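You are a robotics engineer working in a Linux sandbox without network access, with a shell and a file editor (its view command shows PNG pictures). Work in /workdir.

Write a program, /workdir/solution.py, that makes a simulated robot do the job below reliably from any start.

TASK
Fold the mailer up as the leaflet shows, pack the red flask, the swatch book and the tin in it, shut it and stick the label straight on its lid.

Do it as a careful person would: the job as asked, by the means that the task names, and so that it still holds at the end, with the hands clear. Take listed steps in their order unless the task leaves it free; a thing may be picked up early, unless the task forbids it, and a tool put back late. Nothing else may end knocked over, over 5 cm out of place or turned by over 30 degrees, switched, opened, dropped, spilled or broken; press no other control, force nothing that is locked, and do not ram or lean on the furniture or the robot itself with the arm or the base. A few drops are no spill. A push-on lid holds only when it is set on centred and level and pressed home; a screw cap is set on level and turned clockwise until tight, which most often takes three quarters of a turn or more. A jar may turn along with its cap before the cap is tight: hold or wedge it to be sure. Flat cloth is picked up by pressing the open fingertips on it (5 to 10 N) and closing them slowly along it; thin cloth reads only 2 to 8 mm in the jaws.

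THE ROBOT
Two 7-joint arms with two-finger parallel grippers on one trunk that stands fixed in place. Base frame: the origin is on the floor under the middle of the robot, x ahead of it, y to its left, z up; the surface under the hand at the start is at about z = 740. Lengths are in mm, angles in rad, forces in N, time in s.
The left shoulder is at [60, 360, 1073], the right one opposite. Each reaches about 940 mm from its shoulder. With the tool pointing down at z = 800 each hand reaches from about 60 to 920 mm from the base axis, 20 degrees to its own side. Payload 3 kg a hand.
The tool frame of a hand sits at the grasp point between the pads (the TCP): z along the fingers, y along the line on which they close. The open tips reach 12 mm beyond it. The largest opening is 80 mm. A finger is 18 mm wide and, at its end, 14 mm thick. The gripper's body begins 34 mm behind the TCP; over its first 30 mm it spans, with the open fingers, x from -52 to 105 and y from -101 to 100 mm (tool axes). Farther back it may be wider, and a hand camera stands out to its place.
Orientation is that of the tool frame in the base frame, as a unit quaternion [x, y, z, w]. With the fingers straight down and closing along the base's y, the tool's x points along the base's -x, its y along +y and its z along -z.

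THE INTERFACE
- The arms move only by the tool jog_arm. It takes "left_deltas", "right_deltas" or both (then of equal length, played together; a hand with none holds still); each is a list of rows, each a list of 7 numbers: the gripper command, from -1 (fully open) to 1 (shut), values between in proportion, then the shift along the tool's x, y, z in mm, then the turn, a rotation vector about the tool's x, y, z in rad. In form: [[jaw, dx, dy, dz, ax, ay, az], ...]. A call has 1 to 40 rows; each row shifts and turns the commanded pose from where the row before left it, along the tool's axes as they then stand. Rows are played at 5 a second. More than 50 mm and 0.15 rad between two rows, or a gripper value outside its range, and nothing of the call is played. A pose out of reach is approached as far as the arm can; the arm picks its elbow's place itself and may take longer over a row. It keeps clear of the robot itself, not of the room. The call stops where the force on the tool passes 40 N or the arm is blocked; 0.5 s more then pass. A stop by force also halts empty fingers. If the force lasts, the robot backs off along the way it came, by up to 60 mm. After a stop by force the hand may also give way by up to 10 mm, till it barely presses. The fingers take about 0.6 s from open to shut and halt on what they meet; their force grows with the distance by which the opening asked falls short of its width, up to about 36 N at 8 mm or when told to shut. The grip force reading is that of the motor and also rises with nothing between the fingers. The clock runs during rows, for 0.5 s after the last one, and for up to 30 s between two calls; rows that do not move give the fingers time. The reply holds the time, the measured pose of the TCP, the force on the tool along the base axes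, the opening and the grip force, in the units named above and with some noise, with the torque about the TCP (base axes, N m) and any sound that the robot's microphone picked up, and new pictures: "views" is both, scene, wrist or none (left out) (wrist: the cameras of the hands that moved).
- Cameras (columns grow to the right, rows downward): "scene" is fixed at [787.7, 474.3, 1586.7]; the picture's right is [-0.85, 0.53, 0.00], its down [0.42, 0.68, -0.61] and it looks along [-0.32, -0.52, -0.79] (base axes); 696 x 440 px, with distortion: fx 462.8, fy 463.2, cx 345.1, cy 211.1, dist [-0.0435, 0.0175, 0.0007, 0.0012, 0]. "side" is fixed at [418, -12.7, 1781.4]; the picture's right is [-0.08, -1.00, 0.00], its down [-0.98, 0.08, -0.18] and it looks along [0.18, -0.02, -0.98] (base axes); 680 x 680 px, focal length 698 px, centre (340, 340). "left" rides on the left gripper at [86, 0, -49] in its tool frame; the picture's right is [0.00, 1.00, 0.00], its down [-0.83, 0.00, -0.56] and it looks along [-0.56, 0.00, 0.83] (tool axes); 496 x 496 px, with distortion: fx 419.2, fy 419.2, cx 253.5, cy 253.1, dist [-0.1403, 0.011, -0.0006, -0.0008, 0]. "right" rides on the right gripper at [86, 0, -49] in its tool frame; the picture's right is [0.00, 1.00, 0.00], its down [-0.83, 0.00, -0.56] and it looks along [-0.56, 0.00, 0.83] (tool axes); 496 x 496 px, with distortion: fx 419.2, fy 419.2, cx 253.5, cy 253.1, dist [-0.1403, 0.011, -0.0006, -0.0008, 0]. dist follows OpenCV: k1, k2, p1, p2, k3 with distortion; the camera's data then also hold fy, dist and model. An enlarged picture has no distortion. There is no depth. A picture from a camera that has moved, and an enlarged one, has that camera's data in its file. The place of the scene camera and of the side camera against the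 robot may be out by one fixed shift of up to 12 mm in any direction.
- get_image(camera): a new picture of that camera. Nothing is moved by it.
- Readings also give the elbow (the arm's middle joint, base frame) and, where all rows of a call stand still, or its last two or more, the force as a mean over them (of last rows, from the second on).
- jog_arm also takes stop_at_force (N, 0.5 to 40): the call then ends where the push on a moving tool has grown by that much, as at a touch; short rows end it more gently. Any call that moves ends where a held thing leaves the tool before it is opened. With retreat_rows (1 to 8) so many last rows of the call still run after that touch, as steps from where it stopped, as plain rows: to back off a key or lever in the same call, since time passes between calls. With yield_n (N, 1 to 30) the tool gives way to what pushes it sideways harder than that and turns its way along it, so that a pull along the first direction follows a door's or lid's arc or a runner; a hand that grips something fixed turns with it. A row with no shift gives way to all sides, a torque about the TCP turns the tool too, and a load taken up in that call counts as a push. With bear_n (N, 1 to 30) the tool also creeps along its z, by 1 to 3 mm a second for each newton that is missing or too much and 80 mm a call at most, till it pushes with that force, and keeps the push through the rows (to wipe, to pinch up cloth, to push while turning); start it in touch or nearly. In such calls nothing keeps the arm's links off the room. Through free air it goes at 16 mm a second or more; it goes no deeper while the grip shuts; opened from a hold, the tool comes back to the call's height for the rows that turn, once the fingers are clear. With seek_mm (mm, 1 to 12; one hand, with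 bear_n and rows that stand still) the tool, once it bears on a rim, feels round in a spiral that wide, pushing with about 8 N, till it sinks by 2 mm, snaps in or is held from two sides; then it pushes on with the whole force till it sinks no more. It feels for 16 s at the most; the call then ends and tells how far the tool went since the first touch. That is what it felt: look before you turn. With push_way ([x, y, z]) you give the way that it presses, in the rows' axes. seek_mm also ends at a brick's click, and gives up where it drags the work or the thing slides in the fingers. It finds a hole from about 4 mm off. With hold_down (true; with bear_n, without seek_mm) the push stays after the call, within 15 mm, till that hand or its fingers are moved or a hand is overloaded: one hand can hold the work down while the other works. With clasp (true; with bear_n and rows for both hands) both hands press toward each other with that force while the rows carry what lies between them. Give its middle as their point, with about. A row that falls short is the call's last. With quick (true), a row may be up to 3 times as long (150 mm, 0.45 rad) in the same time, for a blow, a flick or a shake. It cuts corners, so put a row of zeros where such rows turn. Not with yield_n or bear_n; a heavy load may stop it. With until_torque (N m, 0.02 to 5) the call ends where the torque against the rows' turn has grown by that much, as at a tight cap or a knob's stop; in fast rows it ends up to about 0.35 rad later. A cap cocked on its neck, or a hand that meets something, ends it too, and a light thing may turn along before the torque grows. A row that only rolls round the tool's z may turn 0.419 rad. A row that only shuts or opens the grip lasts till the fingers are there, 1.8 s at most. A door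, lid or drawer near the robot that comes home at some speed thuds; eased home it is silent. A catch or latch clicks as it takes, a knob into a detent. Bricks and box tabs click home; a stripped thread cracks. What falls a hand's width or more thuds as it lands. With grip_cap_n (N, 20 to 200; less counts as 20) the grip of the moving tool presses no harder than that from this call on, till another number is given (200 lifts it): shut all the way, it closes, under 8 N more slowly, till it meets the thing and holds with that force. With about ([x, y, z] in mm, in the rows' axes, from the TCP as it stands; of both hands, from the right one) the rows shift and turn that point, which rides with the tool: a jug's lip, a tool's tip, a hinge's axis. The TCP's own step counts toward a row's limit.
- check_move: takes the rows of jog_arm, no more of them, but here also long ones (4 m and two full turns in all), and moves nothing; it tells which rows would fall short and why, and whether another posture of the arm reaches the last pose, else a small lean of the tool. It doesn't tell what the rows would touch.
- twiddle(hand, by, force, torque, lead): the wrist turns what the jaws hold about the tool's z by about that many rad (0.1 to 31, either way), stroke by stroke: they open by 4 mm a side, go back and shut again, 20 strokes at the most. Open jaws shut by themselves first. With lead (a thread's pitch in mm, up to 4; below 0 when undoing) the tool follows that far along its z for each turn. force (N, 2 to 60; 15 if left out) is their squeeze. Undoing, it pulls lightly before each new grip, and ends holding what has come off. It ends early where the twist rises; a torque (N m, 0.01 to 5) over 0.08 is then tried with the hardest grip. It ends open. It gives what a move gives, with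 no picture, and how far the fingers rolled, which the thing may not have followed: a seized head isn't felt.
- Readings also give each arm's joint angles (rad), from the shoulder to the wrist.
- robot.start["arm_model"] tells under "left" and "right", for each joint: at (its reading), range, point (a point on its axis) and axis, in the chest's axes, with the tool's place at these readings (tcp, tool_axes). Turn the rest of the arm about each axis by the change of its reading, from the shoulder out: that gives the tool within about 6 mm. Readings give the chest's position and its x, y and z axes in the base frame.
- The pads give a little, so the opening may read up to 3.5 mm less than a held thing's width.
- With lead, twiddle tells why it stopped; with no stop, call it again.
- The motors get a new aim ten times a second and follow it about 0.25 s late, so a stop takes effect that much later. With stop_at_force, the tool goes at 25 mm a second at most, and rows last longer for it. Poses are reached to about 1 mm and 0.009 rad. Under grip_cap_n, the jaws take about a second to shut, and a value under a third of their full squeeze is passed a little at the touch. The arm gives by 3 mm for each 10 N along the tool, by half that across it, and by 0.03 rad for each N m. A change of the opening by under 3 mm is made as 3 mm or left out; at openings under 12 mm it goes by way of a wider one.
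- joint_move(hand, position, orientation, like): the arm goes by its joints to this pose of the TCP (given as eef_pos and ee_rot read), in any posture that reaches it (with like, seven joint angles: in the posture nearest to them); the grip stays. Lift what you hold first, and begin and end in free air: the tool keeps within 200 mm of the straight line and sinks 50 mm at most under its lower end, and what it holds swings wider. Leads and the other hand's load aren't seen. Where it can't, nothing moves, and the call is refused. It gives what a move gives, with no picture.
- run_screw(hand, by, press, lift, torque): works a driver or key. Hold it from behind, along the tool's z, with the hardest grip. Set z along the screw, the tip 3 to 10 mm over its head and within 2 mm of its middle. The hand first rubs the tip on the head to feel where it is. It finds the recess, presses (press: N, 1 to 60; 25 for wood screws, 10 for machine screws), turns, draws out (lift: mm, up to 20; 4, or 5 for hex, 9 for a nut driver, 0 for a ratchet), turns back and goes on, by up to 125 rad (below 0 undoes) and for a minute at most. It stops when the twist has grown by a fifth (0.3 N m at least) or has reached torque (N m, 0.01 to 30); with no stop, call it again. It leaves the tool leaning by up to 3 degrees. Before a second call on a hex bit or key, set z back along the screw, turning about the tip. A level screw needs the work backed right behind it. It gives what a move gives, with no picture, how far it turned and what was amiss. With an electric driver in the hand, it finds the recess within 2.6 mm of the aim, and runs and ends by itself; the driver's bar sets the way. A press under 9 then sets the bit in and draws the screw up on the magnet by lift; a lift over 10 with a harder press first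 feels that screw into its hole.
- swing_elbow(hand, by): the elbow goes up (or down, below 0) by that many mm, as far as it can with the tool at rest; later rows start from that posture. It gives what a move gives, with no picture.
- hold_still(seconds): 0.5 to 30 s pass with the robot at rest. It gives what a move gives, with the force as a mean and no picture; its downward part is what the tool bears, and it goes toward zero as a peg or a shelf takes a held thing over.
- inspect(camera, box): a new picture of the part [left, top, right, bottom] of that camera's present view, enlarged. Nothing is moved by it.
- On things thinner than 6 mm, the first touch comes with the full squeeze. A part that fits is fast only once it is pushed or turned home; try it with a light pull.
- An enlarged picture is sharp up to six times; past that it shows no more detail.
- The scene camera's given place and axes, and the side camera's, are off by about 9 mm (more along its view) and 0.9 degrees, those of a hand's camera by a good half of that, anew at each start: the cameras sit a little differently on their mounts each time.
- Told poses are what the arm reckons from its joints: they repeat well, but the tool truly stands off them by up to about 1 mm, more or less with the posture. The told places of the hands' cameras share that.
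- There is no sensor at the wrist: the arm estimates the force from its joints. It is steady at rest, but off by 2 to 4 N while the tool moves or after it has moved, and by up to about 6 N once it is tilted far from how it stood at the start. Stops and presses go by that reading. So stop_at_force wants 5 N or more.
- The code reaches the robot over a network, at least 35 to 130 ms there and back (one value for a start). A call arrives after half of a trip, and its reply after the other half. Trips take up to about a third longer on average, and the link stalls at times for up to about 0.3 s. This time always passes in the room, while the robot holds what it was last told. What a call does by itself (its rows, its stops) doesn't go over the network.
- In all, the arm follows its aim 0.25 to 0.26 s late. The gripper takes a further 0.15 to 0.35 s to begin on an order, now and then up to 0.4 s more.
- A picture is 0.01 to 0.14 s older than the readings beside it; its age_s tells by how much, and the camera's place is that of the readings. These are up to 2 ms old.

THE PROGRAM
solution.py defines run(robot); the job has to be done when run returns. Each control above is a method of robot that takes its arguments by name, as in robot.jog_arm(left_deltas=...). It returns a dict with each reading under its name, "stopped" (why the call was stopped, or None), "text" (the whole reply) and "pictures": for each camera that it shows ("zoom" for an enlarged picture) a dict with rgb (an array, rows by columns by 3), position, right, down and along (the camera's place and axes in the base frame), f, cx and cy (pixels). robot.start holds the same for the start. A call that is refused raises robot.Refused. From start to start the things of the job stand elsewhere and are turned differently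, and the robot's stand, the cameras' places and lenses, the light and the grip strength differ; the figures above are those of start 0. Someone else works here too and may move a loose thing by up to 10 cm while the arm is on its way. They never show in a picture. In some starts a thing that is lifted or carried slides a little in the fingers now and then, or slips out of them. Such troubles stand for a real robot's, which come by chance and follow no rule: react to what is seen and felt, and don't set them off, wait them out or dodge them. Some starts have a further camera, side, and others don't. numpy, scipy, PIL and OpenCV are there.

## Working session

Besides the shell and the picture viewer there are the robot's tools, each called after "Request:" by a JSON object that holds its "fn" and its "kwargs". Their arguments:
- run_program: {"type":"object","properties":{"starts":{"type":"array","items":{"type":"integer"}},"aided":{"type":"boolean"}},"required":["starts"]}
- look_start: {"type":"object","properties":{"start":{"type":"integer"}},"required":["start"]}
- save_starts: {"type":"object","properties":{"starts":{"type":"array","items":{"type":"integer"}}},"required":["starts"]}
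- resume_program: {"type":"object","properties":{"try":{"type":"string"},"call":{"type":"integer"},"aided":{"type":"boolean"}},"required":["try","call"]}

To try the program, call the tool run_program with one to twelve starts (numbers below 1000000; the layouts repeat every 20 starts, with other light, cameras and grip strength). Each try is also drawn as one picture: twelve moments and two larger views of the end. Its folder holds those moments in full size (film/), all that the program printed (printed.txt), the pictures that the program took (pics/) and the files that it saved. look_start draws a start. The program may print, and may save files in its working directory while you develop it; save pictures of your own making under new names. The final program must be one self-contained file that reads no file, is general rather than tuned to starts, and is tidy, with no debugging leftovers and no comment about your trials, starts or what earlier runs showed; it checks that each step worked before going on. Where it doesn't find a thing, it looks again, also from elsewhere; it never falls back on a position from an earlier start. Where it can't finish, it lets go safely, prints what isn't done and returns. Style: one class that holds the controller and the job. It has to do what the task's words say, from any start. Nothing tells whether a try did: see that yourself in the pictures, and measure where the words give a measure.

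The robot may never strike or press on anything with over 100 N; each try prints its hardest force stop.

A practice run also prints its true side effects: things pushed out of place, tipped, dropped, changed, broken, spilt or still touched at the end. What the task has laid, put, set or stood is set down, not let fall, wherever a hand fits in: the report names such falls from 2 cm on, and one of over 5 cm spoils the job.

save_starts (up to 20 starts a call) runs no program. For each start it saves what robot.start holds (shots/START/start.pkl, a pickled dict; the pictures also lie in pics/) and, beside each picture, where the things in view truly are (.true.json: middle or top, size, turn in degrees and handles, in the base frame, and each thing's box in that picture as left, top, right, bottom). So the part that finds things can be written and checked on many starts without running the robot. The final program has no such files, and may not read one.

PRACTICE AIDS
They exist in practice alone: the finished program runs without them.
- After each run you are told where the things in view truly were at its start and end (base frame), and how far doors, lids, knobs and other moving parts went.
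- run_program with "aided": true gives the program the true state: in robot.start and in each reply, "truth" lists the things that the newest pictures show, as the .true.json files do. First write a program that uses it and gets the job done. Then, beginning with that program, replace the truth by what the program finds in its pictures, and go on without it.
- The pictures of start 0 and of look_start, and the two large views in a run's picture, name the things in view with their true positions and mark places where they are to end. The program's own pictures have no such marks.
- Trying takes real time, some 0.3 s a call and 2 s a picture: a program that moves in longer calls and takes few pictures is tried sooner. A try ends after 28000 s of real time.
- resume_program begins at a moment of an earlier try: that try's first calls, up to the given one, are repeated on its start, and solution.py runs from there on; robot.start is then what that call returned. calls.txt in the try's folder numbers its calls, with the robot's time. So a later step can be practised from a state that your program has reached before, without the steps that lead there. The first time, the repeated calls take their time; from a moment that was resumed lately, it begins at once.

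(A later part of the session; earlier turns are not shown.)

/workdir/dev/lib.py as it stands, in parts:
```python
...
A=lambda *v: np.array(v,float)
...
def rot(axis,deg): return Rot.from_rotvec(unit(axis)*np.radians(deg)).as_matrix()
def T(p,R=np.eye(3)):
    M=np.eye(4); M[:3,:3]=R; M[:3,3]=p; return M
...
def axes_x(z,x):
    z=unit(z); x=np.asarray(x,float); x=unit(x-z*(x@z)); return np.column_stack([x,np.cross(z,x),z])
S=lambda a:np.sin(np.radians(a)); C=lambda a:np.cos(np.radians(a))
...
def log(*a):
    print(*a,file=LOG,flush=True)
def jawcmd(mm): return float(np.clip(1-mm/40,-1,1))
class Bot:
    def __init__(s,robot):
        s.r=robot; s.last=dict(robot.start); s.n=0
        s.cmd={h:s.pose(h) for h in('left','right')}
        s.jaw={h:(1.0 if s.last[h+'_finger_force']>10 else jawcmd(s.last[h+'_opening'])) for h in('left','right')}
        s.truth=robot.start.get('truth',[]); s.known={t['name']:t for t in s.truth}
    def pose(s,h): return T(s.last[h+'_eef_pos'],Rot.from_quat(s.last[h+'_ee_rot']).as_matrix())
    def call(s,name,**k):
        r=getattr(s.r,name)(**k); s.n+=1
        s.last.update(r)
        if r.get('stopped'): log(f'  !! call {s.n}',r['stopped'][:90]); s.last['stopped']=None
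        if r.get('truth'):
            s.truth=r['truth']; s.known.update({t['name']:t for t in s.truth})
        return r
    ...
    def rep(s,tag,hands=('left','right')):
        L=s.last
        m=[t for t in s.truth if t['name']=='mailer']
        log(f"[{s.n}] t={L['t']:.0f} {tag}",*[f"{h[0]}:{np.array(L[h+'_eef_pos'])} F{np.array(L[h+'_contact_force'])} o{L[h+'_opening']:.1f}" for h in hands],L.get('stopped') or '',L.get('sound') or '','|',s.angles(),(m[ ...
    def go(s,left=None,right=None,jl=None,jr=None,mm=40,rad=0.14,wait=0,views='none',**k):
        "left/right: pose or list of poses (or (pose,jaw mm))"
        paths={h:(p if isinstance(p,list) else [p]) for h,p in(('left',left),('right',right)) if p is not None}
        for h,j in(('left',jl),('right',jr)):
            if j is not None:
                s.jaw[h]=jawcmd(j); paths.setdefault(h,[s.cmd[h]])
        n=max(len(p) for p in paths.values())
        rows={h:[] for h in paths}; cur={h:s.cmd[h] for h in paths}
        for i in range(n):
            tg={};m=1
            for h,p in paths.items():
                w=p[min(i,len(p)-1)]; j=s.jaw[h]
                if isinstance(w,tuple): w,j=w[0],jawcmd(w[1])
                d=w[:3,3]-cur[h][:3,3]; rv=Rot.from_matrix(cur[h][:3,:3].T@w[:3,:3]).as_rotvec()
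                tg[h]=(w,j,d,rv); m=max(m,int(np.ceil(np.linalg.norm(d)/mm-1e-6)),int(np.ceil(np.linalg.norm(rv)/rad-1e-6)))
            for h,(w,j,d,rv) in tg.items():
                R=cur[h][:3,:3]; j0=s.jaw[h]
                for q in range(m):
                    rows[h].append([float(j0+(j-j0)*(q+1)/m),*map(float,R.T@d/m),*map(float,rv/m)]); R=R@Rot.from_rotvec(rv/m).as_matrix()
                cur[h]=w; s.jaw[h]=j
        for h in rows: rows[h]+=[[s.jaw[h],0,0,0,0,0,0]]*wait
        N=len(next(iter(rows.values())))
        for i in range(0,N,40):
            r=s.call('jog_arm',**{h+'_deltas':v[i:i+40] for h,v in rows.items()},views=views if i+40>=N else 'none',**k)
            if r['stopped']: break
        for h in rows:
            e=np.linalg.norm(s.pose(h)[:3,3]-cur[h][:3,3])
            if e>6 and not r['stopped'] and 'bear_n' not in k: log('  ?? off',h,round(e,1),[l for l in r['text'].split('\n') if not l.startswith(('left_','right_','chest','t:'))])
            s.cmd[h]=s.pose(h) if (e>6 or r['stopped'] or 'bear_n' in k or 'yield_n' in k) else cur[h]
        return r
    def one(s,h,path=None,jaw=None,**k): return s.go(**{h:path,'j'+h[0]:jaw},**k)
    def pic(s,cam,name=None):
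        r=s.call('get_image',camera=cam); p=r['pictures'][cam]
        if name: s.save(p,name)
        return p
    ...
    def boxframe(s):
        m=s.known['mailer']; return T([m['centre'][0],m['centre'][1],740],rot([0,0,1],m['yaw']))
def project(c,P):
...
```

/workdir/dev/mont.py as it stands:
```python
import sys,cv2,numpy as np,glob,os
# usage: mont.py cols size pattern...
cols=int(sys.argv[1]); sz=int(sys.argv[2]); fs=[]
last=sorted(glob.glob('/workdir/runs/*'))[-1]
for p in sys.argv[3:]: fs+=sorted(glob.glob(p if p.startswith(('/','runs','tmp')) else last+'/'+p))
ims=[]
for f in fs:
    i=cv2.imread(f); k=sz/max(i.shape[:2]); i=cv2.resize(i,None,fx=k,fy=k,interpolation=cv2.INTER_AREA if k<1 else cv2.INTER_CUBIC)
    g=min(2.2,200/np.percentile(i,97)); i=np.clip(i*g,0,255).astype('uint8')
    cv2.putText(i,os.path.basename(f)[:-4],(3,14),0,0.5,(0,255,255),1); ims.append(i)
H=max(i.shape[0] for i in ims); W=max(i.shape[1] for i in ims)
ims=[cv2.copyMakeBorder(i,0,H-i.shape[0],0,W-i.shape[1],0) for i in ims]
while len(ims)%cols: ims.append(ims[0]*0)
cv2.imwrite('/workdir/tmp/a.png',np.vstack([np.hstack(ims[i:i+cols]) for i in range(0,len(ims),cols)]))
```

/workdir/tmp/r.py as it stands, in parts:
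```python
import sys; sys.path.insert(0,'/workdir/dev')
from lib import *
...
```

Request:
{"fn": "run_program", "kwargs": {"starts": [5], "aided": true}}

```text
start 5: the program ran to its end; ended at 66 s after 24 calls; force stops 2, the hardest at 40 N; side effects: proof box is still touched; picture: runs/010_start5/film.png
truly, at the start (base frame, mm): mailer middle [343.0, -25.0, 742.0], turned -86.0 degrees; red flask middle [476.0, 262.0, 749.0], turned -54.0 degrees; mailer inside top [347.0, -25.0, 743.0], turned -86.0 degrees; swatch book middle [535.0, 368.0, 748.0], turned 62.0 degrees; tin middle [277.0, 300.0, 749.0], turned -40.0 degrees; label middle [510.0, -332.0, 815.0], turned -77.0 degrees; mailer leaflet middle [756.0, -2.0, 873.0], turned -96.0 degrees; mailer tuck flap middle [587.0, -7.0, 741.0], turned to -0.0 degrees (shut 90.0, open 0.0); mailer right lid wing middle [517.0, -115.0, 742.0], turned to 0.0 degrees (shut 90.0, open 0.0); label feeder middle [554.0, -321.0, 777.0], turned -77.0 degrees; mailer lid middle [509.0, -13.0, 742.0], turned to 0.0 degrees (shut 90.0, open 0.0); mailer right back ear middle [433.0, -133.0, 742.0], turned to -0.0 degrees (shut 90.0, open 0.0); mailer back wall middle [427.0, -19.0, 742.0], turned to -0.1 degrees (shut 90.0, open 0.0); mailer left lid wing middle [503.0, 89.0, 742.0], turned to 0.0 degrees (shut 90.0, open 0.0); long divider middle [560.0, 700.0, 768.0], turned -90.0 degrees; long divider middle [530.0, 700.0, 768.0], turned -90.0 degrees
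truly, at the end (base frame, mm): mailer middle [344.0, -25.0, 742.0], turned -86.0 degrees; red flask middle [476.0, 262.0, 749.0], turned -54.0 degrees; mailer inside top [348.0, -24.0, 743.0], turned -86.0 degrees; swatch book middle [535.0, 368.0, 748.0], turned 62.0 degrees; tin middle [277.0, 300.0, 749.0], turned -40.0 degrees; label middle [510.0, -332.0, 815.0], turned -77.0 degrees; mailer right back ear middle [435.0, -133.0, 742.0], turned to 0.1 degrees (shut 90.0, open 0.0); mailer right outer wall middle [353.0, -145.0, 742.0], turned to 0.0 degrees (shut 90.0, open 0.0); mailer left front ear middle [253.0, 84.0, 742.0], turned to -0.0 degrees (shut 90.0, open 0.0); mailer right wall top middle [356.0, -176.0, 742.0], turned to -0.0 degrees (shut 90.0, open 0.0); mailer back wall middle [428.0, -18.0, 742.0], turned to 0.0 degrees (shut 90.0, open 0.0); mailer front wall middle [261.0, -31.0, 742.0], turned to 0.1 degrees (shut 90.0, open 0.0); mailer right inner wall middle [358.0, -206.0, 742.0], turned to -0.0 degrees (shut 90.0, open 0.0); mailer right lid wing middle [519.0, -114.0, 742.0], turned to 0.1 degrees (shut 90.0, open 0.0); mailer right front ear middle [270.0, -145.0, 742.0], turned to 0.0 degrees (shut 90.0, open 0.0); mailer left outer wall middle [335.0, 96.0, 742.0], turned to 0.1 degrees (shut 90.0, open 0.0)
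truly, parts that move: mailer tuck flap turns from 90 (shut) to 0 (open) degrees: -0 at the start, -0 to -0 on the way, -0 at the end; mailer right lid wing turns from 90 (shut) to 0 (open) degrees: 0 at the start, 0 to 0.1 on the way, 0.1 at the end; mailer lid turns from 90 (shut) to 0 (open) degrees: 0 at the start, 0 to 0 on the way, -0 at the end; mailer right back ear turns from 90 (shut) to 0 (open) degrees: -0 at the start, -0 to 0.1 on the way, 0.1 at the end; mailer back wall turns from 90 (shut) to 0 (open) degrees: -0.1 at the start, -0.1 to 0.1 on the way, 0 at the end; mailer left lid wing turns from 90 (shut) to 0 (open) degrees: 0 at the start, 0 to 0 on the way, 0 at the end; mailer right outer wall turns from 90 (shut) to 0 (open) degrees: 0 at the start, 0 to 0 on the way, 0 at the end; mailer left front ear turns from 90 (shut) to 0 (open) degrees: -0 at the start, -0 to -0 on the way, -0 at the end
```

```bash
cd /workdir; dev/L 260
```

```text
/workdir/runs/010_start5
[3] t=8 hold l:[203.   40.4 759.5] F[0.7 0.5 0.8] o0.0 r:[352.9 -93.9 756.2] F[-3.2 -2.6 21.4] o80.1   |  ([343.0, -25.0, 741.0], -86.0, 0)
  !! call 4 stopped in row 3 (left hand): the force on the tool passed its limit at 40 N (the readings
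[4] t=9 55 l:[207.5  41.9 752.5] F[ 2.2 -0.9  1.2] o0.0   |  ([343.0, -25.0, 741.0], -86.0, 0)
[5] t=10 off l:[203.   39.9 800. ] F[ 0.4 -0.1  0.6] o0.0   |  ([343.0, -25.0, 741.0], -86.0, 0)
  !! call 7 stopped in row 2 (right hand): the force on the tool passed its limit at 40 N (the reading
[7] t=15 hold l:[203.4  39.6 799.9] F[0.7 0.6 0.2] o0.0 r:[ 400.8 -105.8  755.2] F[1.  0.2 1. ] o0.4   |  ([343.0, -25.0, 742.0], -86.0, 0)
[8] t=19 90 l:[267.3  44.2 793.7] F[0.9 0.5 0.4] o0.0   |  ([343.0, -25.0, 741.0], -86.0, 0)
[9] t=21 100 l:[274.3  44.9 792.8] F[ 0.7 -1.2  0.4] o0.0   |  ([343.0, -25.0, 741.0], -86.0, 0)
[10] t=22 off l:[213.   40.6 793.4] F[ 0.8 -1.1  0.1] o0.0   |  ([343.0, -25.0, 741.0], -86.0, 0)
[11] t=24 100 l:[274.7  44.8 792.9] F[1.  1.6 0.9] o0.0   |  ([343.0, -25.0, 741.0], -86.0, 0)
[12] t=26 off l:[213.1  40.3 794.1] F[0.2 0.8 2.4] o0.0   |  ([343.0, -25.0, 741.0], -86.0, 0)
[13] t=28 100 l:[274.6  45.2 792.6] F[ 0.   1.  -0.7] o0.0   |  ([343.0, -25.0, 742.0], -86.0, 0)
[14] t=43 dwell l:[274.6  45.2 792.7] F[-0.1  1.  -1. ] o0.0   |  ([343.0, -25.0, 741.0], -86.0, 0)
[15] t=45 off l:[213.4  40.7 793.8] F[0.2 0.1 2.4] o0.0   |  ([344.0, -25.0, 742.0], -86.0, 0)
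[16] t=47 115 l:[284.6  45.7 789.6] F[0.6 1.  1. ] o0.0   |  ([344.0, -25.0, 742.0], -86.0, 0)
[17] t=49 off l:[213.6  40.5 793.8] F[2.1 0.5 0.7] o0.0   |  ([344.0, -25.0, 742.0], -86.0, 0)
[18] t=52 125 l:[290.8  46.  785.3] F[-0.1  2.1  0.8] o0.0   |  ([344.0, -25.0, 742.0], -86.0, 0)
[19] t=54 off l:[213.4  40.9 793.5] F[1.7 0.9 0.9] o0.0   |  ([344.0, -25.0, 741.0], -86.0, 0)
[20] t=57 135 l:[297.1  46.9 780.8] F[ 0.2  0.7 -1.1] o0.0   |  ([344.0, -25.0, 742.0], -86.0, 0)
[21] t=60 off l:[214.   40.6 793. ] F[-0.5  1.3  0.8] o0.0   |  ([344.0, -25.0, 741.0], -86.0, 0)
[22] t=63 150 l:[303.1  46.7 772. ] F[-0.4  1.5 -0.3] o0.0   |  ([344.0, -25.0, 741.0], -86.0, 0)
[23] t=66 off l:[213.4  40.3 793. ] F[1.5 0.3 0.6] o0.0   |  ([344.0, -25.0, 742.0], -86.0, 0)
```

```bash
cd /workdir; python3 - <<'E'
s=open('dev/lib.py').read()
s=s.replace("""else cur[h]
        return r""","""else cur[h]
            if s.strict and (e>6 and 'bear_n' not in k or r['stopped']) and 'stop_at_force' not in k: s.rep('ABORT'); raise Abort()
        return r
    def hold(s,h,n=12):
        s.one(h,s.cmd[h],wait=5,bear_n=min(n,6))
        return s.one(h,s.cmd[h],wait=3,bear_n=n,hold_down=True)""")
s=s.replace("class Bot:\n","""class Abort(Exception): pass
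def exp(f):
    def run(robot):
        b=Bot(robot)
        try: f(b)
        except Abort:
            b.pic('scene','zz_scene')
    return run
def line(a,b,mm):
    n=max(1,int(np.ceil(np.linalg.norm(a[:3,3]-b[:3,3])/mm))); rv=Rot.from_matrix(a[:3,:3].T@b[:3,:3]).as_rotvec()
    return [T(a[:3,3]+(b[:3,3]-a[:3,3])*i/n,a[:3,:3]@Rot.from_rotvec(rv*i/n).as_matrix()) for i in range(1,n+1)]
class Bot:
    strict=True
""")
open('dev/lib.py','w').write(s)
E
cat > solution.py <<'E'
import sys; sys.path.insert(0,'/workdir/dev')
from lib import *
@exp
def run(b):
    F=b.boxframe(); W=lambda *p:(F@A(*p,1))[:3]
    Rb=F[:3,:3]
    RL=Rb@axes_x([0,0,-1],[-1,0,0]); RR=rot(Rb[:,1],10)@Rb@axes_x([0,0,-1],[1,0,0]); x=-75
    b.go(right=[T(W(150,50,200),RR),T(W(70,5,60),RR)],left=T(W(x,-131,60),RL),jl=0,jr=80)
    b.go(right=T(W(70,5,20),RR),left=T(W(x,-131,18),RL),mm=15)
    b.hold('right',15); b.rep('hold')
    z=12.8
    def P(a,r): return T(W(x,-56.5-14-r*C(a),z+r*S(a)),RL)
    b.go(left=[P(0,59),P(0,53.5)],mm=1.5,wait=1); b.rep('0',['left'])
    b.go(left=[P(a,53.5-a/25) for a in [1,3,6,*range(10,56,5)]],wait=2); b.rep('55',['left'])
    b.go(left=T(W(x,-135,60),RL)); b.rep('off',['left'])
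    if b.known['mailer front wall']['now']<10: return
    RR=Rb@axes_x([0,0,-1],[0,1,0])
    b.go(right=[T(W(70,5,40),b.cmd['right'][:3,:3]),T(W(85,52,60),RR),T(W(85,52,19),RR)],jr=0,mm=15)
    b.hold('right',15); b.rep('hold')
    F=b.boxframe()
    b.go(left=[P(15,62),*line(P(15,62),P(20,53),2)]+[P(a,53) @T([0,0,(a-20)/6]) for a in range(25,91,5)],wait=2); b.rep('90',['left'])
    def cyc(a1,dw=0):
        b.go(left=[P(a,41) for a in range(90,a1+1,5)],wait=2); b.rep(f'{a1}',['left'])
        if dw: b.call('hold_still',seconds=dw); b.rep('dwell',['left'])
        b.go(left=[P(a,41) for a in range(a1,89,-15)]+[T(W(x,-125,z+41),RL)],wait=2); b.rep('off',['left'])
    cyc(100);cyc(100);cyc(100,15);cyc(115);cyc(125);cyc(135);cyc(150)
    b.pic('scene','s2')
E
```

```text
(no output)
```

Request:
{"fn": "run_program", "kwargs": {"starts": [5], "aided": true}}

```text
start 5: the program ran to its end; ended at 15 s after 7 calls; force stops 1, the hardest at 40 N; side effects: proof box is still touched; picture: runs/011_start5/film.png
truly, at the start (base frame, mm): mailer middle [343.0, -25.0, 742.0], turned -86.0 degrees; red flask middle [476.0, 262.0, 749.0], turned -54.0 degrees; mailer inside top [347.0, -25.0, 743.0], turned -86.0 degrees; swatch book middle [535.0, 368.0, 748.0], turned 62.0 degrees; tin middle [277.0, 300.0, 749.0], turned -40.0 degrees; label middle [510.0, -332.0, 815.0], turned -77.0 degrees; mailer leaflet middle [756.0, -2.0, 873.0], turned -96.0 degrees; mailer tuck flap middle [587.0, -7.0, 741.0], turned to -0.0 degrees (shut 90.0, open 0.0); mailer right lid wing middle [517.0, -115.0, 742.0], turned to 0.0 degrees (shut 90.0, open 0.0); label feeder middle [554.0, -321.0, 777.0], turned -77.0 degrees; mailer lid middle [509.0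, -13.0, 742.0], turned to 0.0 degrees (shut 90.0, open 0.0); mailer right back ear middle [433.0, -133.0, 742.0], turned to -0.0 degrees (shut 90.0, open 0.0); mailer back wall middle [427.0, -19.0, 742.0], turned to -0.1 degrees (shut 90.0, open 0.0); mailer left lid wing middle [503.0, 89.0, 742.0], turned to 0.0 degrees (shut 90.0, open 0.0); long divider middle [560.0, 700.0, 768.0], turned -90.0 degrees; long divider middle [530.0, 700.0, 768.0], turned -90.0 degrees
truly, at the end (base frame, mm): mailer middle [351.0, -26.0, 741.0], turned -90.0 degrees; red flask middle [476.0, 262.0, 749.0], turned -54.0 degrees; mailer inside top [355.0, -26.0, 743.0], turned -90.0 degrees; swatch book middle [535.0, 368.0, 748.0], turned 62.0 degrees; tin middle [277.0, 300.0, 749.0], turned -40.0 degrees; label middle [510.0, -332.0, 815.0], turned -77.0 degrees; mailer right outer wall middle [351.0, -147.0, 742.0], turned to 0.4 degrees (shut 90.0, open 0.0); mailer left front ear middle [269.0, 89.0, 744.0], turned to -0.1 degrees (shut 90.0, open 0.0); mailer right wall top middle [351.0, -178.0, 742.0], turned to 0.0 degrees (shut 90.0, open 0.0); mailer front wall middle [267.0, -26.0, 744.0], turned to 6.0 degrees (shut 90.0, open 0.0); mailer right back ear middle [433.0, -141.0, 742.0], turned to 0.9 degrees (shut 90.0, open 0.0); mailer right front ear middle [268.0, -140.0, 745.0], turned to 1.1 degrees (shut 90.0, open 0.0); mailer back wall middle [435.0, -26.0, 742.0], turned to 0.1 degrees (shut 90.0, open 0.0); mailer right inner wall middle [351.0, -208.0, 742.0], turned to 0.0 degrees (shut 90.0, open 0.0); mailer left outer wall middle [351.0, 95.0, 742.0], turned to 0.5 degrees (shut 90.0, open 0.0); mailer left wall top middle [351.0, 126.0, 742.0],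 turned to -0.4 degrees (shut 90.0, open 0.0)
truly, parts that move: mailer tuck flap turns from 90 (shut) to 0 (open) degrees: -0 at the start, -0 to -0 on the way, -0 at the end; mailer right lid wing turns from 90 (shut) to 0 (open) degrees: 0 at the start, 0 to 0 on the way, 0 at the end; mailer lid turns from 90 (shut) to 0 (open) degrees: 0 at the start, 0 to 0 on the way, 0 at the end; mailer right back ear turns from 90 (shut) to 0 (open) degrees: -0 at the start, -0 to 0.9 on the way, 0.9 at the end; mailer back wall turns from 90 (shut) to 0 (open) degrees: -0.1 at the start, -0.1 to 0.1 on the way, 0.1 at the end; mailer left lid wing turns from 90 (shut) to 0 (open) degrees: 0 at the start, 0 to 0 on the way, 0 at the end; mailer right outer wall turns from 90 (shut) to 0 (open) degrees: 0 at the start, 0 to 0.4 on the way, 0.4 at the end; mailer left front ear turns from 90 (shut) to 0 (open) degrees: -0 at the start, -0.1 to -0 on the way, -0.1 at the end
```

```bash
cd /workdir; dev/L 260
```

```text
/workdir/runs/011_start5
[4] t=9 hold l:[207.1  41.1 758.2] F[ 0.4 -0.1  1.3] o0.0 r:[353.3 -93.1 756.3] F[ 0.5 -1.5 14.9] o80.1   |  ([343.0, -25.0, 741.0], -86.0, 0)
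[5] t=12 0 l:[213.3  41.8 752.8] F[-2.3  0.2  2.4] o0.0   |  ([343.0, -25.0, 741.0], -86.0, 0)
  !! call 6 stopped in row 15 (right hand): the force on the tool passed its limit at 40 N (the readin
[6] t=15 ABORT l:[238.   42.8 795.4] F[ 1.3 -0.6 -0.9] o0.0 r:[354.6 -92.8 756.6] F[-1.1 -0.1  5.5] o80.1   | fw=6 rfe=1 ([351.0, -26.0, 741.0], -90.0, 0)
```

```bash
cd /workdir; python3 -c "
import cv2,glob
fs=sorted(glob.glob('runs/011*/film/*')); print(fs[-3:],cv2.imread(fs[0]).shape)"; python3 dev/mont.py 2 700 'film/09*' 'film/10*'
```

```text
['runs/011_start5/film/09_15s.png', 'runs/011_start5/film/10_15s.png', 'runs/011_start5/film/11_15s.png'] (400, 640, 3)
```

View /workdir/tmp/a.png

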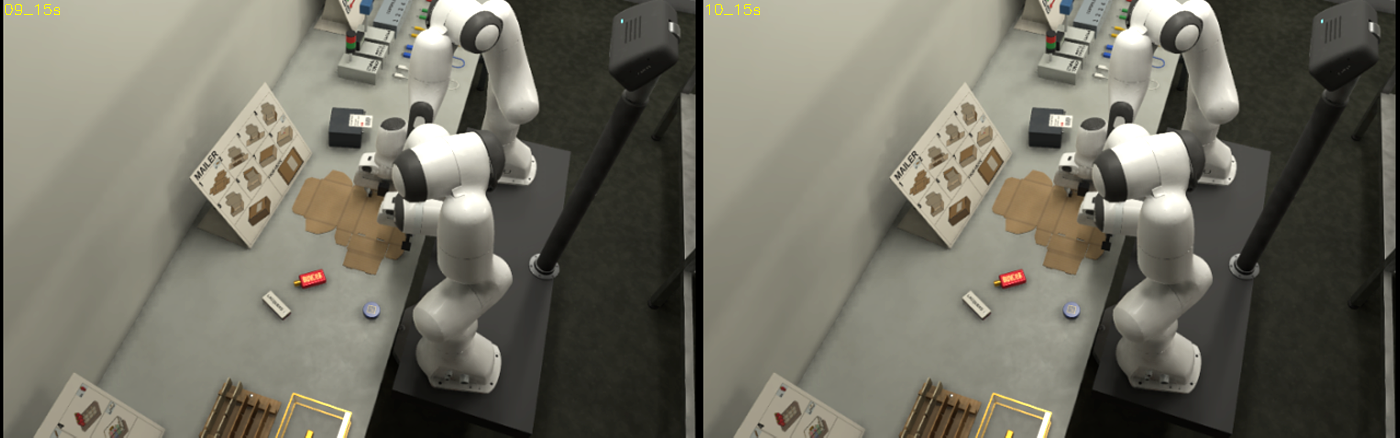

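```bash
cd /workdir; cat > solution.py <<'E'
import sys; sys.path.insert(0,'/workdir/dev')
from lib import *
@exp
def run(b):
    F=b.boxframe(); W=lambda *p:(F@A(*p,1))[:3]
    Rb=F[:3,:3]
    RL=Rb@axes_x([0,0,-1],[0,-1,0]); RR=rot(Rb[:,0],-18)@Rb@axes_x([0,0,-1],[0,1,0]); x=0
    b.go(right=[T(W(150,50,200),Rb@axes_x([0,0,-1],[1,0,0])),T(W(0,35,60),RR)],left=T(W(x,-127,60),RL),jl=50,jr=80)
    b.go(right=T(W(0,35,21),RR),left=T(W(x,-127,18),RL),mm=15)
    b.hold('right',12); b.rep('hold')
    z=12.8
    def P(a,r): return T(W(x,-56.5-9-r*C(a),z+r*S(a)),RL)
    b.go(left=[P(0,59),P(0,55)],mm=2,wait=1); b.rep('55',['left'])
    for r in (54,53,52,51): 
        b.go(left=P(0,r),wait=2); b.rep(f'r{r}',['left'])
        if b.last['left_contact_force'][0]<-3.5: break
    for a1 in (10,25,40,55,70):
        b.go(left=[P(a,r-a/25) for a in np.arange(a0 if a1>10 else 2.5,a1+1,2.5)],wait=2); b.rep(f'{a1}',['left']); a0=a1
    b.go(left=T(W(x,-135,60),RL)); b.rep('off',['left'])
    if b.known['mailer front wall']['now']<10: return
    b.go(right=[T(W(0,35,40),RR),T(W(0,150,40),RR),T(W(0,150,21),RR)],mm=15)
    b.hold('right',12); b.rep('hold')
    F=b.boxframe()
    b.go(left=[P(25,62),*line(P(25,62),P(30,53),2)]+[P(a,53) @T([0,0,(a-30)/5]) for a in range(35,91,5)],wait=2); b.rep('90',['left'])
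    def cyc(a1,dw=0):
        b.go(left=[P(a,41) for a in range(90,a1+1,5)],wait=2); b.rep(f'{a1}',['left'])
        if dw: b.call('hold_still',seconds=dw); b.rep('dwell',['left'])
        b.go(left=[P(a,41) for a in range(a1,89,-15)]+[T(W(x,-125,z+41),RL)],wait=2); b.rep('off',['left'])
    cyc(100);cyc(100);cyc(100,15);cyc(115);cyc(125);cyc(135);cyc(150)
    b.pic('scene','s2')
E
```

```text
(no output)
```

Request:
{"fn": "run_program", "kwargs": {"starts": [5], "aided": true}}

```text
start 5: the program ran to its end; ended at 20 s after 10 calls; force stops 0; side effects: proof box is still touched; picture: runs/012_start5/film.png
truly, at the start (base frame, mm): mailer middle [343.0, -25.0, 742.0], turned -86.0 degrees; red flask middle [476.0, 262.0, 749.0], turned -54.0 degrees; mailer inside top [347.0, -25.0, 743.0], turned -86.0 degrees; swatch book middle [535.0, 368.0, 748.0], turned 62.0 degrees; tin middle [277.0, 300.0, 749.0], turned -40.0 degrees; label middle [510.0, -332.0, 815.0], turned -77.0 degrees; mailer leaflet middle [756.0, -2.0, 873.0], turned -96.0 degrees; mailer tuck flap middle [587.0, -7.0, 741.0], turned to -0.0 degrees (shut 90.0, open 0.0); mailer right lid wing middle [517.0, -115.0, 742.0], turned to 0.0 degrees (shut 90.0, open 0.0); label feeder middle [554.0, -321.0, 777.0], turned -77.0 degrees; mailer lid middle [509.0, -13.0, 742.0], turned to 0.0 degrees (shut 90.0, open 0.0); mailer right back ear middle [433.0, -133.0, 742.0], turned to -0.0 degrees (shut 90.0, open 0.0); mailer back wall middle [427.0, -19.0, 742.0], turned to -0.1 degrees (shut 90.0, open 0.0); mailer left lid wing middle [503.0, 89.0, 742.0], turned to 0.0 degrees (shut 90.0, open 0.0); long divider middle [560.0, 700.0, 768.0], turned -90.0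 degrees; long divider middle [530.0, 700.0, 768.0], turned -90.0 degrees
truly, at the end (base frame, mm): mailer middle [344.0, -24.0, 741.0], turned -86.0 degrees; red flask middle [476.0, 262.0, 749.0], turned -54.0 degrees; mailer inside top [348.0, -24.0, 743.0], turned -86.0 degrees; swatch book middle [535.0, 368.0, 748.0], turned 62.0 degrees; tin middle [277.0, 300.0, 749.0], turned -40.0 degrees; label middle [510.0, -332.0, 815.0], turned -77.0 degrees; mailer front wall middle [261.0, -30.0, 742.0], turned to 0.6 degrees (shut 90.0, open 0.0); mailer back wall middle [428.0, -18.0, 742.0], turned to 0.1 degrees (shut 90.0, open 0.0); mailer right front ear middle [270.0, -145.0, 742.0], turned to 0.0 degrees (shut 90.0, open 0.0); mailer left front ear middle [253.0, 84.0, 742.0], turned to 0.0 degrees (shut 90.0, open 0.0); mailer left back ear middle [418.0, 96.0, 742.0], turned to 0.0 degrees (shut 90.0, open 0.0); mailer right back ear middle [435.0, -133.0, 742.0], turned to 0.0 degrees (shut 90.0, open 0.0); mailer left outer wall middle [336.0, 96.0, 742.0], turned to 0.0 degrees (shut 90.0, open 0.0); mailer right outer wall middle [353.0, -145.0, 742.0], turned to 0.0 degrees (shut 90.0, open 0.0); mailer lid middle [510.0, -13.0, 742.0], turned to 0.0 degrees (shut 90.0, open 0.0); mailer left wall top middle [333.0, 127.0, 742.0], turned to -0.0 degrees (shut 90.0, open 0.0)
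truly, parts that move: mailer tuck flap turns from 90 (shut) to 0 (open) degrees: -0 at the start, -0 to -0 on the way, -0 at the end; mailer right lid wing turns from 90 (shut) to 0 (open) degrees: 0 at the start, 0 to 0 on the way, 0 at the end; mailer lid turns from 90 (shut) to 0 (open) degrees: 0 at the start, 0 to 0 on the way, 0 at the end; mailer right back ear turns from 90 (shut) to 0 (open) degrees: -0 at the start, -0 to -0 on the way, 0 at the end; mailer back wall turns from 90 (shut) to 0 (open) degrees: -0.1 at the start, -0.1 to 0.1 on the way, 0.1 at the end; mailer left lid wing turns from 90 (shut) to 0 (open) degrees: 0 at the start, 0 to 0 on the way, 0 at the end; mailer front wall turns from 90 (shut) to 0 (open) degrees: -0 at the start, -0 to 0.6 on the way, 0.6 at the end; mailer left front ear turns from 90 (shut) to 0 (open) degrees: -0 at the start, -0 to -0 on the way, 0 at the end
```

```bash
cd /workdir; dev/L 260
```

```text
/workdir/runs/012_start5
[4] t=11 hold l:[216.  -33.9 759.6] F[ 0.1  2.4 -0.1] o49.9 r:[376.4 -22.3 757.1] F[ 0.7 -0.3 12.5] o80.1   |  ([343.0, -25.0, 741.0], -86.0, 0)
[5] t=12 55 l:[222.3 -33.8 753.6] F[-0.7  1.   0.5] o49.9   |  ([343.0, -25.0, 741.0], -86.0, 0)
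[6] t=14 r54 l:[222.3 -33.8 753.7] F[-2.7  0.2  0.6] o49.9   |  ([343.0, -25.0, 741.0], -86.0, 0)
[7] t=15 r53 l:[222.5 -33.6 753.7] F[-4.8 -0.3  0.9] o49.9   |  ([343.0, -25.0, 741.0], -86.0, 0)
[8] t=18 10 l:[225.6 -32.7 763.1] F[ 0.  -0.5  0.2] o49.9   |  ([344.0, -24.0, 741.0], -86.0, 0)
  ?? off left 11.7 ["left joints allow a turn about the tool's z of: [0.0, -1.222]"]
[9] t=20 ABORT l:[225.6 -33.7 764.3] F[-0.1  2.2 -0.1] o49.9 r:[377.6 -21.9 757.1] F[ 1.7  0.  12.5] o80.1   |  ([344.0, -24.0, 741.0], -86.0, 0)
```

```bash
cd /workdir
cat > dev/arm.py <<'E'
import sys; sys.path.insert(0,'/workdir/dev')
import pickle,numpy as np
from scipy.spatial.transform import Rotation as Rot
AM=pickle.load(open('/workdir/shots/0/start.pkl','rb'))['arm_model']; CH=np.array([0,0,1073.])
def rodr(a,t):
    K=np.array([[0,-a[2],a[1]],[a[2],0,-a[0]],[-a[1],a[0],0]]); return np.eye(3)+np.sin(t)*K+(1-np.cos(t))*K@K
class Arm:
    def __init__(s,h):
        m=AM[h]; s.h=h; s.q0=np.array(m['at']); s.P=np.array(m['point'])+CH; s.A=np.array(m['axis']); s.A/=np.linalg.norm(s.A,axis=1)[:,None]
        s.rng=np.array(m['range']); s.M=np.eye(4); s.M[:3,:3]=Rot.from_matrix(np.array(m['tool_axes']).T).as_matrix(); s.M[:3,3]=np.array(m['tcp'])+CH
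        P,Ax=s.P,s.A; sg=1 if h=='right' else -1
        side=Ax[5]*sg; f=Ax[4]*sg; up=np.array([0,0,1.]); W=P[4]; top=P[6]+up*107
        s.caps=[(2,P[0],P[2],62),(3,P[3]-Ax[3]*45,P[3]+Ax[3]*45,60),(4,W-f*384,W-f*230,56),(4,W-f*220+side*30,W+side*80,50),
                (5,W,top,50),(5,top+up*5,P[6]+up*50,46),(6,P[6]+up*50,P[6]+up*20,44)]
        t=lambda *p:(s.M@np.array([*p,1.]))[:3]
        s.caps+=[(6,t(0,-72,-62),t(0,72,-62),31),(6,t(88,0,-49),t(30,0,-90),18),(6,t(0,0,-125),t(0,-65*1,-125),28),(6,t(0,0,-125),t(0,65*1,-125),22),(6,t(0,0,0),t(0,0,-40),14)]
    def chain(s,q):
        G=np.eye(4); out=[]; ax=[]; pt=[]
        for i in range(7):
            ax.append(G[:3,:3]@s.A[i]); pt.append(G[:3,:3]@s.P[i]+G[:3,3])
            E=np.eye(4); E[:3,:3]=rodr(s.A[i],q[i]-s.q0[i]); E[:3,3]=s.P[i]-E[:3,:3]@s.P[i]; G=G@E; out.append(G)
        return out,np.array(ax),np.array(pt)
    def fk(s,q): return s.chain(q)[0][-1]@s.M
    def step(s,q,Tg,n=6,pull=0.0):
        for _ in range(n):
            G,ax,pt=s.chain(q); Tc=G[-1]@s.M
            e=np.r_[(Tg[:3,3]-Tc[:3,3])/1000,Rot.from_matrix(Tg[:3,:3]@Tc[:3,:3].T).as_rotvec()*.3]
            J=np.vstack([np.cross(ax,Tc[:3,3]-pt).T/1000,ax.T*.3]); w=np.ones(7)
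            for _ in range(3):
                Jw=J*w; Ji=Jw.T@np.linalg.inv(Jw@Jw.T+1e-5*np.eye(6)); d=w*(Ji@e)
                if pull: d+=w*((np.eye(7)-Ji@Jw)@(pull*(s.q0-q)*[1,1,1,1,1,1,0]))
                bad=((q+d<s.rng[:,0])|(q+d>s.rng[:,1]))&(w>0)
                if not bad.any(): break
                w[bad]=0
            d*=min(1,.3/np.abs(d).max()) if np.abs(d).max()>0 else 1
            q=np.clip(q+d,s.rng[:,0],s.rng[:,1])
        return q
    def go(s,q,Tg,pull=0.02):
        T0=s.fk(q); rv=Rot.from_matrix(T0[:3,:3].T@Tg[:3,:3]).as_rotvec(); d=Tg[:3,3]-T0[:3,3]
        n=int(max(np.linalg.norm(d)/50,np.linalg.norm(rv)/.2))+1
        for i in range(1,n+1):
            Ti=np.eye(4); Ti[:3,:3]=T0[:3,:3]@Rot.from_rotvec(rv*i/n).as_matrix(); Ti[:3,3]=T0[:3,3]+d*i/n; q=s.step(q,Ti,2,pull)
        q=s.step(q,Tg,3); Tc=s.fk(q)
        return q,np.linalg.norm(Tc[:3,3]-Tg[:3,3])+100*np.linalg.norm(Rot.from_matrix(Tg[:3,:3]@Tc[:3,:3].T).as_rotvec())
    def balls(s,q):
        G=s.chain(q)[0]; out=[]
        for k,(i,a,b,r) in enumerate(s.caps):
            for u in np.linspace(0,1,int(np.linalg.norm(a-b)/15)+2): out.append([*(G[i][:3,:3]@(a+(b-a)*u)+G[i][:3,3]),r,k])
        return np.array(out)
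    def margin(s,q): m=np.minimum(q-s.rng[:,0],s.rng[:,1]-q); return round(float(m.min()),2),int(m.argmin())+1
NAMES='upper elbow fore bar wrist wrist2 flange palm cam bump cable finger'.split()
ARM={h:Arm(h) for h in('left','right')}
def gap(ql,qr):
    a=ARM['left'].balls(ql); b=ARM['right'].balls(qr)
    D=np.linalg.norm(a[:,None,:3]-b[None,:,:3],axis=2)-a[:,None,3]-b[None,:,3]; i,j=np.unravel_index(D.argmin(),D.shape)
    return round(float(D.min())),NAMES[int(a[i,4])],NAMES[int(b[j,4])]
def low(h,q):
    a=ARM[h].balls(q); a=a[a[:,4]<7]; return round(float((a[:,2]-a[:,3]).min()-740))
def solve(h,Tg,via=None):
    a=ARM[h]; q=a.q0
    for v in (via or []): q,_=a.go(q,v)
    return a.go(q,Tg)
E
cat > tmp/t.py <<'E'
import sys; sys.path.insert(0,'/workdir/dev')
from lib import *
from arm import *
Rb=rot([0,0,1],-86); cam=lambda *x:Rb@axes_x([0,0,-1],x)
def t(n,l,Rl,r,Rr):
    ql,e=solve('left',T(l,Rl)); qr,e2=solve('right',T(r,Rr),[T([450,-200,900],cam(1,0,0))]); print(n,gap(ql,qr),round(e+e2,1),ql.round(2).tolist(),qr.round(2).tolist())
t('run9 guard',[217,-3,761],cam(-1,0,0),[399,-21,755],cam(0,1,0))
t('run12 guard?',[225,-34,764],cam(0,-1,0),[377,-22,757],rot(Rb[:,0],-18)@cam(0,1,0))
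t('run6 120',[517,67.5,783],cam(0,-1,0),[512,-83,755],cam(1,0,0))
t('run6 150',[520,60,776],cam(0,-1,0),[512,-83,755],cam(1,0,0))
t('run7 ok',[303,47,772],cam(-1,0,0),[401,-106,755],cam(0,1,0))
t('run11 ok',[238,43,795],cam(-1,0,0),[354,-93,756],rot(Rb[:,1],10)@cam(1,0,0))
print(solve('right',T([511.1,-63.1,755.1],cam(1,0,0)))[0].round(2).tolist(),'true [0.283, 0.599, 0.255, 2.197, -0.389, 0.386, -0.782]')
print(solve('left',T([316.5,-30.4,805],Rot.from_quat([-0.001,0.956,0,-0.295]).as_matrix()))[0].round(2).tolist(),'true [0.421, 0.497, 0.428, 2.21, 0.3, 0.909, 0.607]')
E
cd tmp; python3 t.py
```

```text
run9 guard (-8, 'wrist', 'bar') 0.0 [0.82, 0.37, 0.21, 2.66, -0.57, 0.14, 0.09] [0.49, 0.5, 0.23, 2.4, -0.41, 0.27, -2.12]
run12 guard? (4, 'wrist', 'bar') 0.0 [0.76, 0.41, 0.3, 2.56, -0.58, 0.22, 1.67] [0.4, 0.53, 0.34, 2.31, 0.03, 0.58, -2.52]
run6 120 (10, 'palm', 'flange') 0.0 [0.38, 0.52, 0.17, 2.22, -0.21, 0.42, 0.79] [0.44, 0.56, 0.09, 2.24, -0.14, 0.34, -0.99]
run6 150 (5, 'bump', 'wrist2') 0.0 [0.39, 0.55, 0.17, 2.19, -0.22, 0.42, 0.8] [0.44, 0.56, 0.09, 2.24, -0.14, 0.34, -0.99]
run7 ok (28, 'palm', 'palm') 0.0 [0.63, 0.32, 0.19, 2.68, -0.4, 0.15, -0.29] [0.41, 0.42, 0.15, 2.58, -0.39, 0.16, -2.28]
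run11 ok (23, 'wrist2', 'bar') 0.0 [0.68, 0.19, 0.29, 2.8, -0.34, 0.16, -0.2] [0.33, 0.42, 0.42, 2.71, 0.44, -0.06, -1.38]
[0.33, 0.59, 0.21, 2.2, -0.32, 0.38, -0.83] true [0.283, 0.599, 0.255, 2.197, -0.389, 0.386, -0.782]
[0.46, 0.49, 0.39, 2.21, 0.33, 0.92, 0.59] true [0.421, 0.497, 0.428, 2.21, 0.3, 0.909, 0.607]
```

```bash
cd /workdir; sed -i "s/\*\[f\"{h\[0\]}:{np.array(L\[h+'_eef_pos'\])} F{np.array(L\[h+'_contact_force'\])} o{L\[h+'_opening'\]:.1f}\" for h in hands\]/*[f\"{h[0]}:{(np.linalg.inv(s.F)@s.pose(h))[:3,3]} F{np.array(L[h+'_contact_force'])@s.F[:3,:3]} o{L[h+'_opening']:.0f}\" for h in hands]/" dev/lib.py
python3 - <<'E'
s=open('/workdir/dev/lib.py').read()
s=s.replace("return T([m['centre'][0],m['centre'][1],740],rot([0,0,1],m['yaw']))","""s.F=T([m['centre'][0],m['centre'][1],740],rot([0,0,1],m['yaw'])); return s.F
    def B(s,p,R): return s.F@T(p,R)""").replace("    strict=True\n","    strict=True; F=np.eye(4)\n")
s=s.replace("def exp(f)","def cam(x,y,lean=0,side=0):\n    'tool down, camera toward (x,y); lean>0 raises the camera side; side rolls about tool x'\n    return axes_x([0,0,-1],[x,y,0])@rot([0,1,0],lean)@rot([1,0,0],side)\ndef exp(f)")
open('/workdir/dev/lib.py','w').write(s)
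E
cat > solution.py <<'E'
import sys; sys.path.insert(0,'/workdir/dev')
from lib import *
@exp
def run(b):
    b.boxframe(); B=b.B
    RL=cam(1,0); RR=cam(0,1,-18); x=28
    log(RR[:,2],RR[:,0])
    b.go(right=B((x,35,60),RR),left=B((x,-132,60),RL),jl=0,jr=80)
    b.go(right=B((x,35,21),RR),left=B((x,-132,18),RL),mm=15)
    b.hold('right',12); b.rep('hold')
    z=12.7
    def P(a,r): return B((x,-56.5-14-r*C(a),z+r*S(a)),RL)
    b.go(left=[P(0,59),P(0,53.5)],mm=1.5,wait=1); b.rep('0',['left'])
    a0=0
    for a1 in (10,30,55):
        b.go(left=[P(a,53.5-a/25) for a in np.arange(a0+2.5,a1+1,2.5)],wait=2); b.rep(f'{a1}',['left']); a0=a1
    b.go(left=B((x,-135,60),RL)); b.rep('off',['left'])
    if b.known['mailer front wall']['now']<10: return
    b.go(right=[B((x,35,40),RR),B((0,150,40),RR),B((0,150,21),RR)],mm=15)
    b.hold('right',12); b.rep('hold')
    b.boxframe()
    b.go(left=[P(20,62),*line(P(20,62),P(25,53),2)]+[P(a,53) @T([0,0,(a-25)/5.5]) for a in range(30,91,5)],wait=2); b.rep('90',['left'])
    def cyc(a1,dw=0):
        b.go(left=[P(a,41) for a in range(90,a1+1,5)],wait=2); b.rep(f'{a1}')
        if dw: b.call('hold_still',seconds=dw); b.rep('dwell',['left'])
        b.go(left=[P(a,41) for a in range(a1,89,-15)]+[B((x,-125,z+41),RL)],wait=2); b.rep('off',['left'])
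    cyc(100);cyc(100);cyc(100,15);cyc(115);cyc(125);cyc(135);cyc(150)
E
```

```text
(no output)
```

Request:
{"fn": "run_program", "kwargs": {"starts": [10], "aided": true}}

```text
start 10: the program ran to its end; ended at 18 s after 9 calls; force stops 1, the hardest at 40 N; side effects: proof box is still touched; picture: runs/013_start10/film.png
truly, at the start (base frame, mm): mailer middle [583.0, 22.0, 742.0], turned -179.0 degrees; red flask middle [461.0, 173.0, 749.0], turned 166.0 degrees; mailer inside top [583.0, 18.0, 743.0], turned -179.0 degrees; swatch book middle [682.0, 219.0, 748.0], turned 158.0 degrees; tin middle [599.0, 242.0, 749.0], turned -56.0 degrees; label middle [673.0, -353.0, 815.0], turned -72.0 degrees; mailer right lid wing middle [484.0, -147.0, 742.0], turned to -0.0 degrees (shut 90.0, open 0.0); mailer right back ear middle [470.0, -62.0, 742.0], turned to -0.0 degrees (shut 90.0, open 0.0); mailer lid middle [586.0, -144.0, 742.0], turned to 0.0 degrees (shut 90.0, open 0.0); mailer tuck flap middle [587.0, -223.0, 741.0], turned to 0.0 degrees (shut 90.0, open 0.0); mailer right front ear middle [466.0, 103.0, 742.0], turned to -0.0 degrees (shut 90.0, open 0.0); mailer back wall middle [584.0, -62.0, 742.0], turned to -0.1 degrees (shut 90.0, open 0.0); mailer front wall middle [581.0, 106.0, 742.0], turned to -0.0 degrees (shut 90.0, open 0.0); mailer right outer wall middle [462.0, 20.0, 742.0], turned to -0.0 degrees (shut 90.0, open 0.0); mailer right wall top middle [431.0, 20.0, 742.0], turned to -0.0 degrees (shut 90.0, open 0.0); mailer right inner wall middle [401.0, 19.0, 742.0], turned to 0.0 degrees (shut 90.0, open 0.0)
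truly, at the end (base frame, mm): mailer middle [584.0, 15.0, 741.0], turned -179.0 degrees; red flask middle [461.0, 173.0, 749.0], turned 166.0 degrees; mailer inside top [585.0, 11.0, 743.0], turned -179.0 degrees; swatch book middle [682.0, 219.0, 748.0], turned 158.0 degrees; tin middle [599.0, 242.0, 749.0], turned -56.0 degrees; label middle [673.0, -353.0, 815.0], turned -72.0 degrees; mailer front wall middle [582.0, 98.0, 747.0], turned to 12.6 degrees (shut 90.0, open 0.0); mailer back wall middle [586.0, -70.0, 742.0], turned to 0.0 degrees (shut 90.0, open 0.0); mailer right outer wall middle [463.0, 12.0, 742.0], turned to 0.7 degrees (shut 90.0, open 0.0); mailer right front ear middle [468.0, 94.0, 747.0], turned to 0.0 degrees (shut 90.0, open 0.0); mailer right back ear middle [472.0, -71.0, 742.0], turned to 0.2 degrees (shut 90.0, open 0.0); mailer right wall top middle [433.0, 11.0, 742.0], turned to -0.0 degrees (shut 90.0, open 0.0); mailer lid middle [588.0, -152.0, 742.0], turned to -0.0 degrees (shut 90.0, open 0.0); mailer left outer wall middle [705.0, 17.0, 742.0], turned to 0.6 degrees (shut 90.0, open 0.0); mailer left front ear middle [697.0, 99.0, 747.0], turned to 0.0 degrees (shut 90.0, open 0.0); mailer left back ear middle [701.0, -65.0, 742.0], turned to 0.1 degrees (shut 90.0, open 0.0)
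truly, parts that move: mailer right lid wing turns from 90 (shut) to 0 (open) degrees: -0 at the start, -0 to -0 on the way, 0 at the end; mailer right back ear turns from 90 (shut) to 0 (open) degrees: -0 at the start, -0 to 0.2 on the way, 0.2 at the end; mailer lid turns from 90 (shut) to 0 (open) degrees: 0 at the start, 0 to 0 on the way, -0 at the end; mailer tuck flap turns from 90 (shut) to 0 (open) degrees: 0 at the start, 0 to 0 on the way, 0 at the end; mailer right front ear turns from 90 (shut) to 0 (open) degrees: -0 at the start, -0 to -0 on the way, 0 at the end; mailer back wall turns from 90 (shut) to 0 (open) degrees: -0.1 at the start, -0.1 to 5.4 on the way, 0 at the end; mailer front wall turns from 90 (shut) to 0 (open) degrees: -0 at the start, -0 to 12.6 on the way, 12.6 at the end; mailer right outer wall turns from 90 (shut) to 0 (open) degrees: -0 at the start, -0 to 0.7 on the way, 0.7 at the end
```

```bash
cd /workdir; dev/L 260
```

```text
/workdir/runs/013_start10
[ 0.  -0.3 -1. ] [ 0.   1.  -0.3]
[4] t=8 hold l:[  28.4 -132.    18.4] F[ 3.8 -0.1  3.8] o0 r:[27.5 33.4 17.6] F[ 2.5  3.  10.8] o80   |  ([583.0, 23.0, 741.0], -179.0, 0)
[5] t=10 0 l:[  28.1 -125.1   12.9] F[ 3.4 -3.4  2.8] o0   |  ([583.0, 23.0, 741.0], -179.0, 0)
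[6] t=12 10 l:[  28.2 -124.5   21.2] F[ 1.3 -4.4 -0.6] o0   | bw=1 fw=5 ([583.0, 23.0, 743.0], -179.0, 1)
[7] t=15 30 l:[  27.6 -120.2   38.1] F[  0.1 -11.1   0.4] o0   | bw=5 fw=10 ([584.0, 21.0, 747.0], -179.0, 5)
  !! call 8 stopped in row 12 (right hand): the force on the tool passed its limit at 40 N (the readin
[8] t=18 ABORT l:[  28.1 -100.7   55.3] F[ 0.3 -0.8  2.8] o0 r:[26.9 34.7 17.8] F[-0.9 -0.5  0. ] o80   | fw=13 ([584.0, 15.0, 741.0], -179.0, 0)
```

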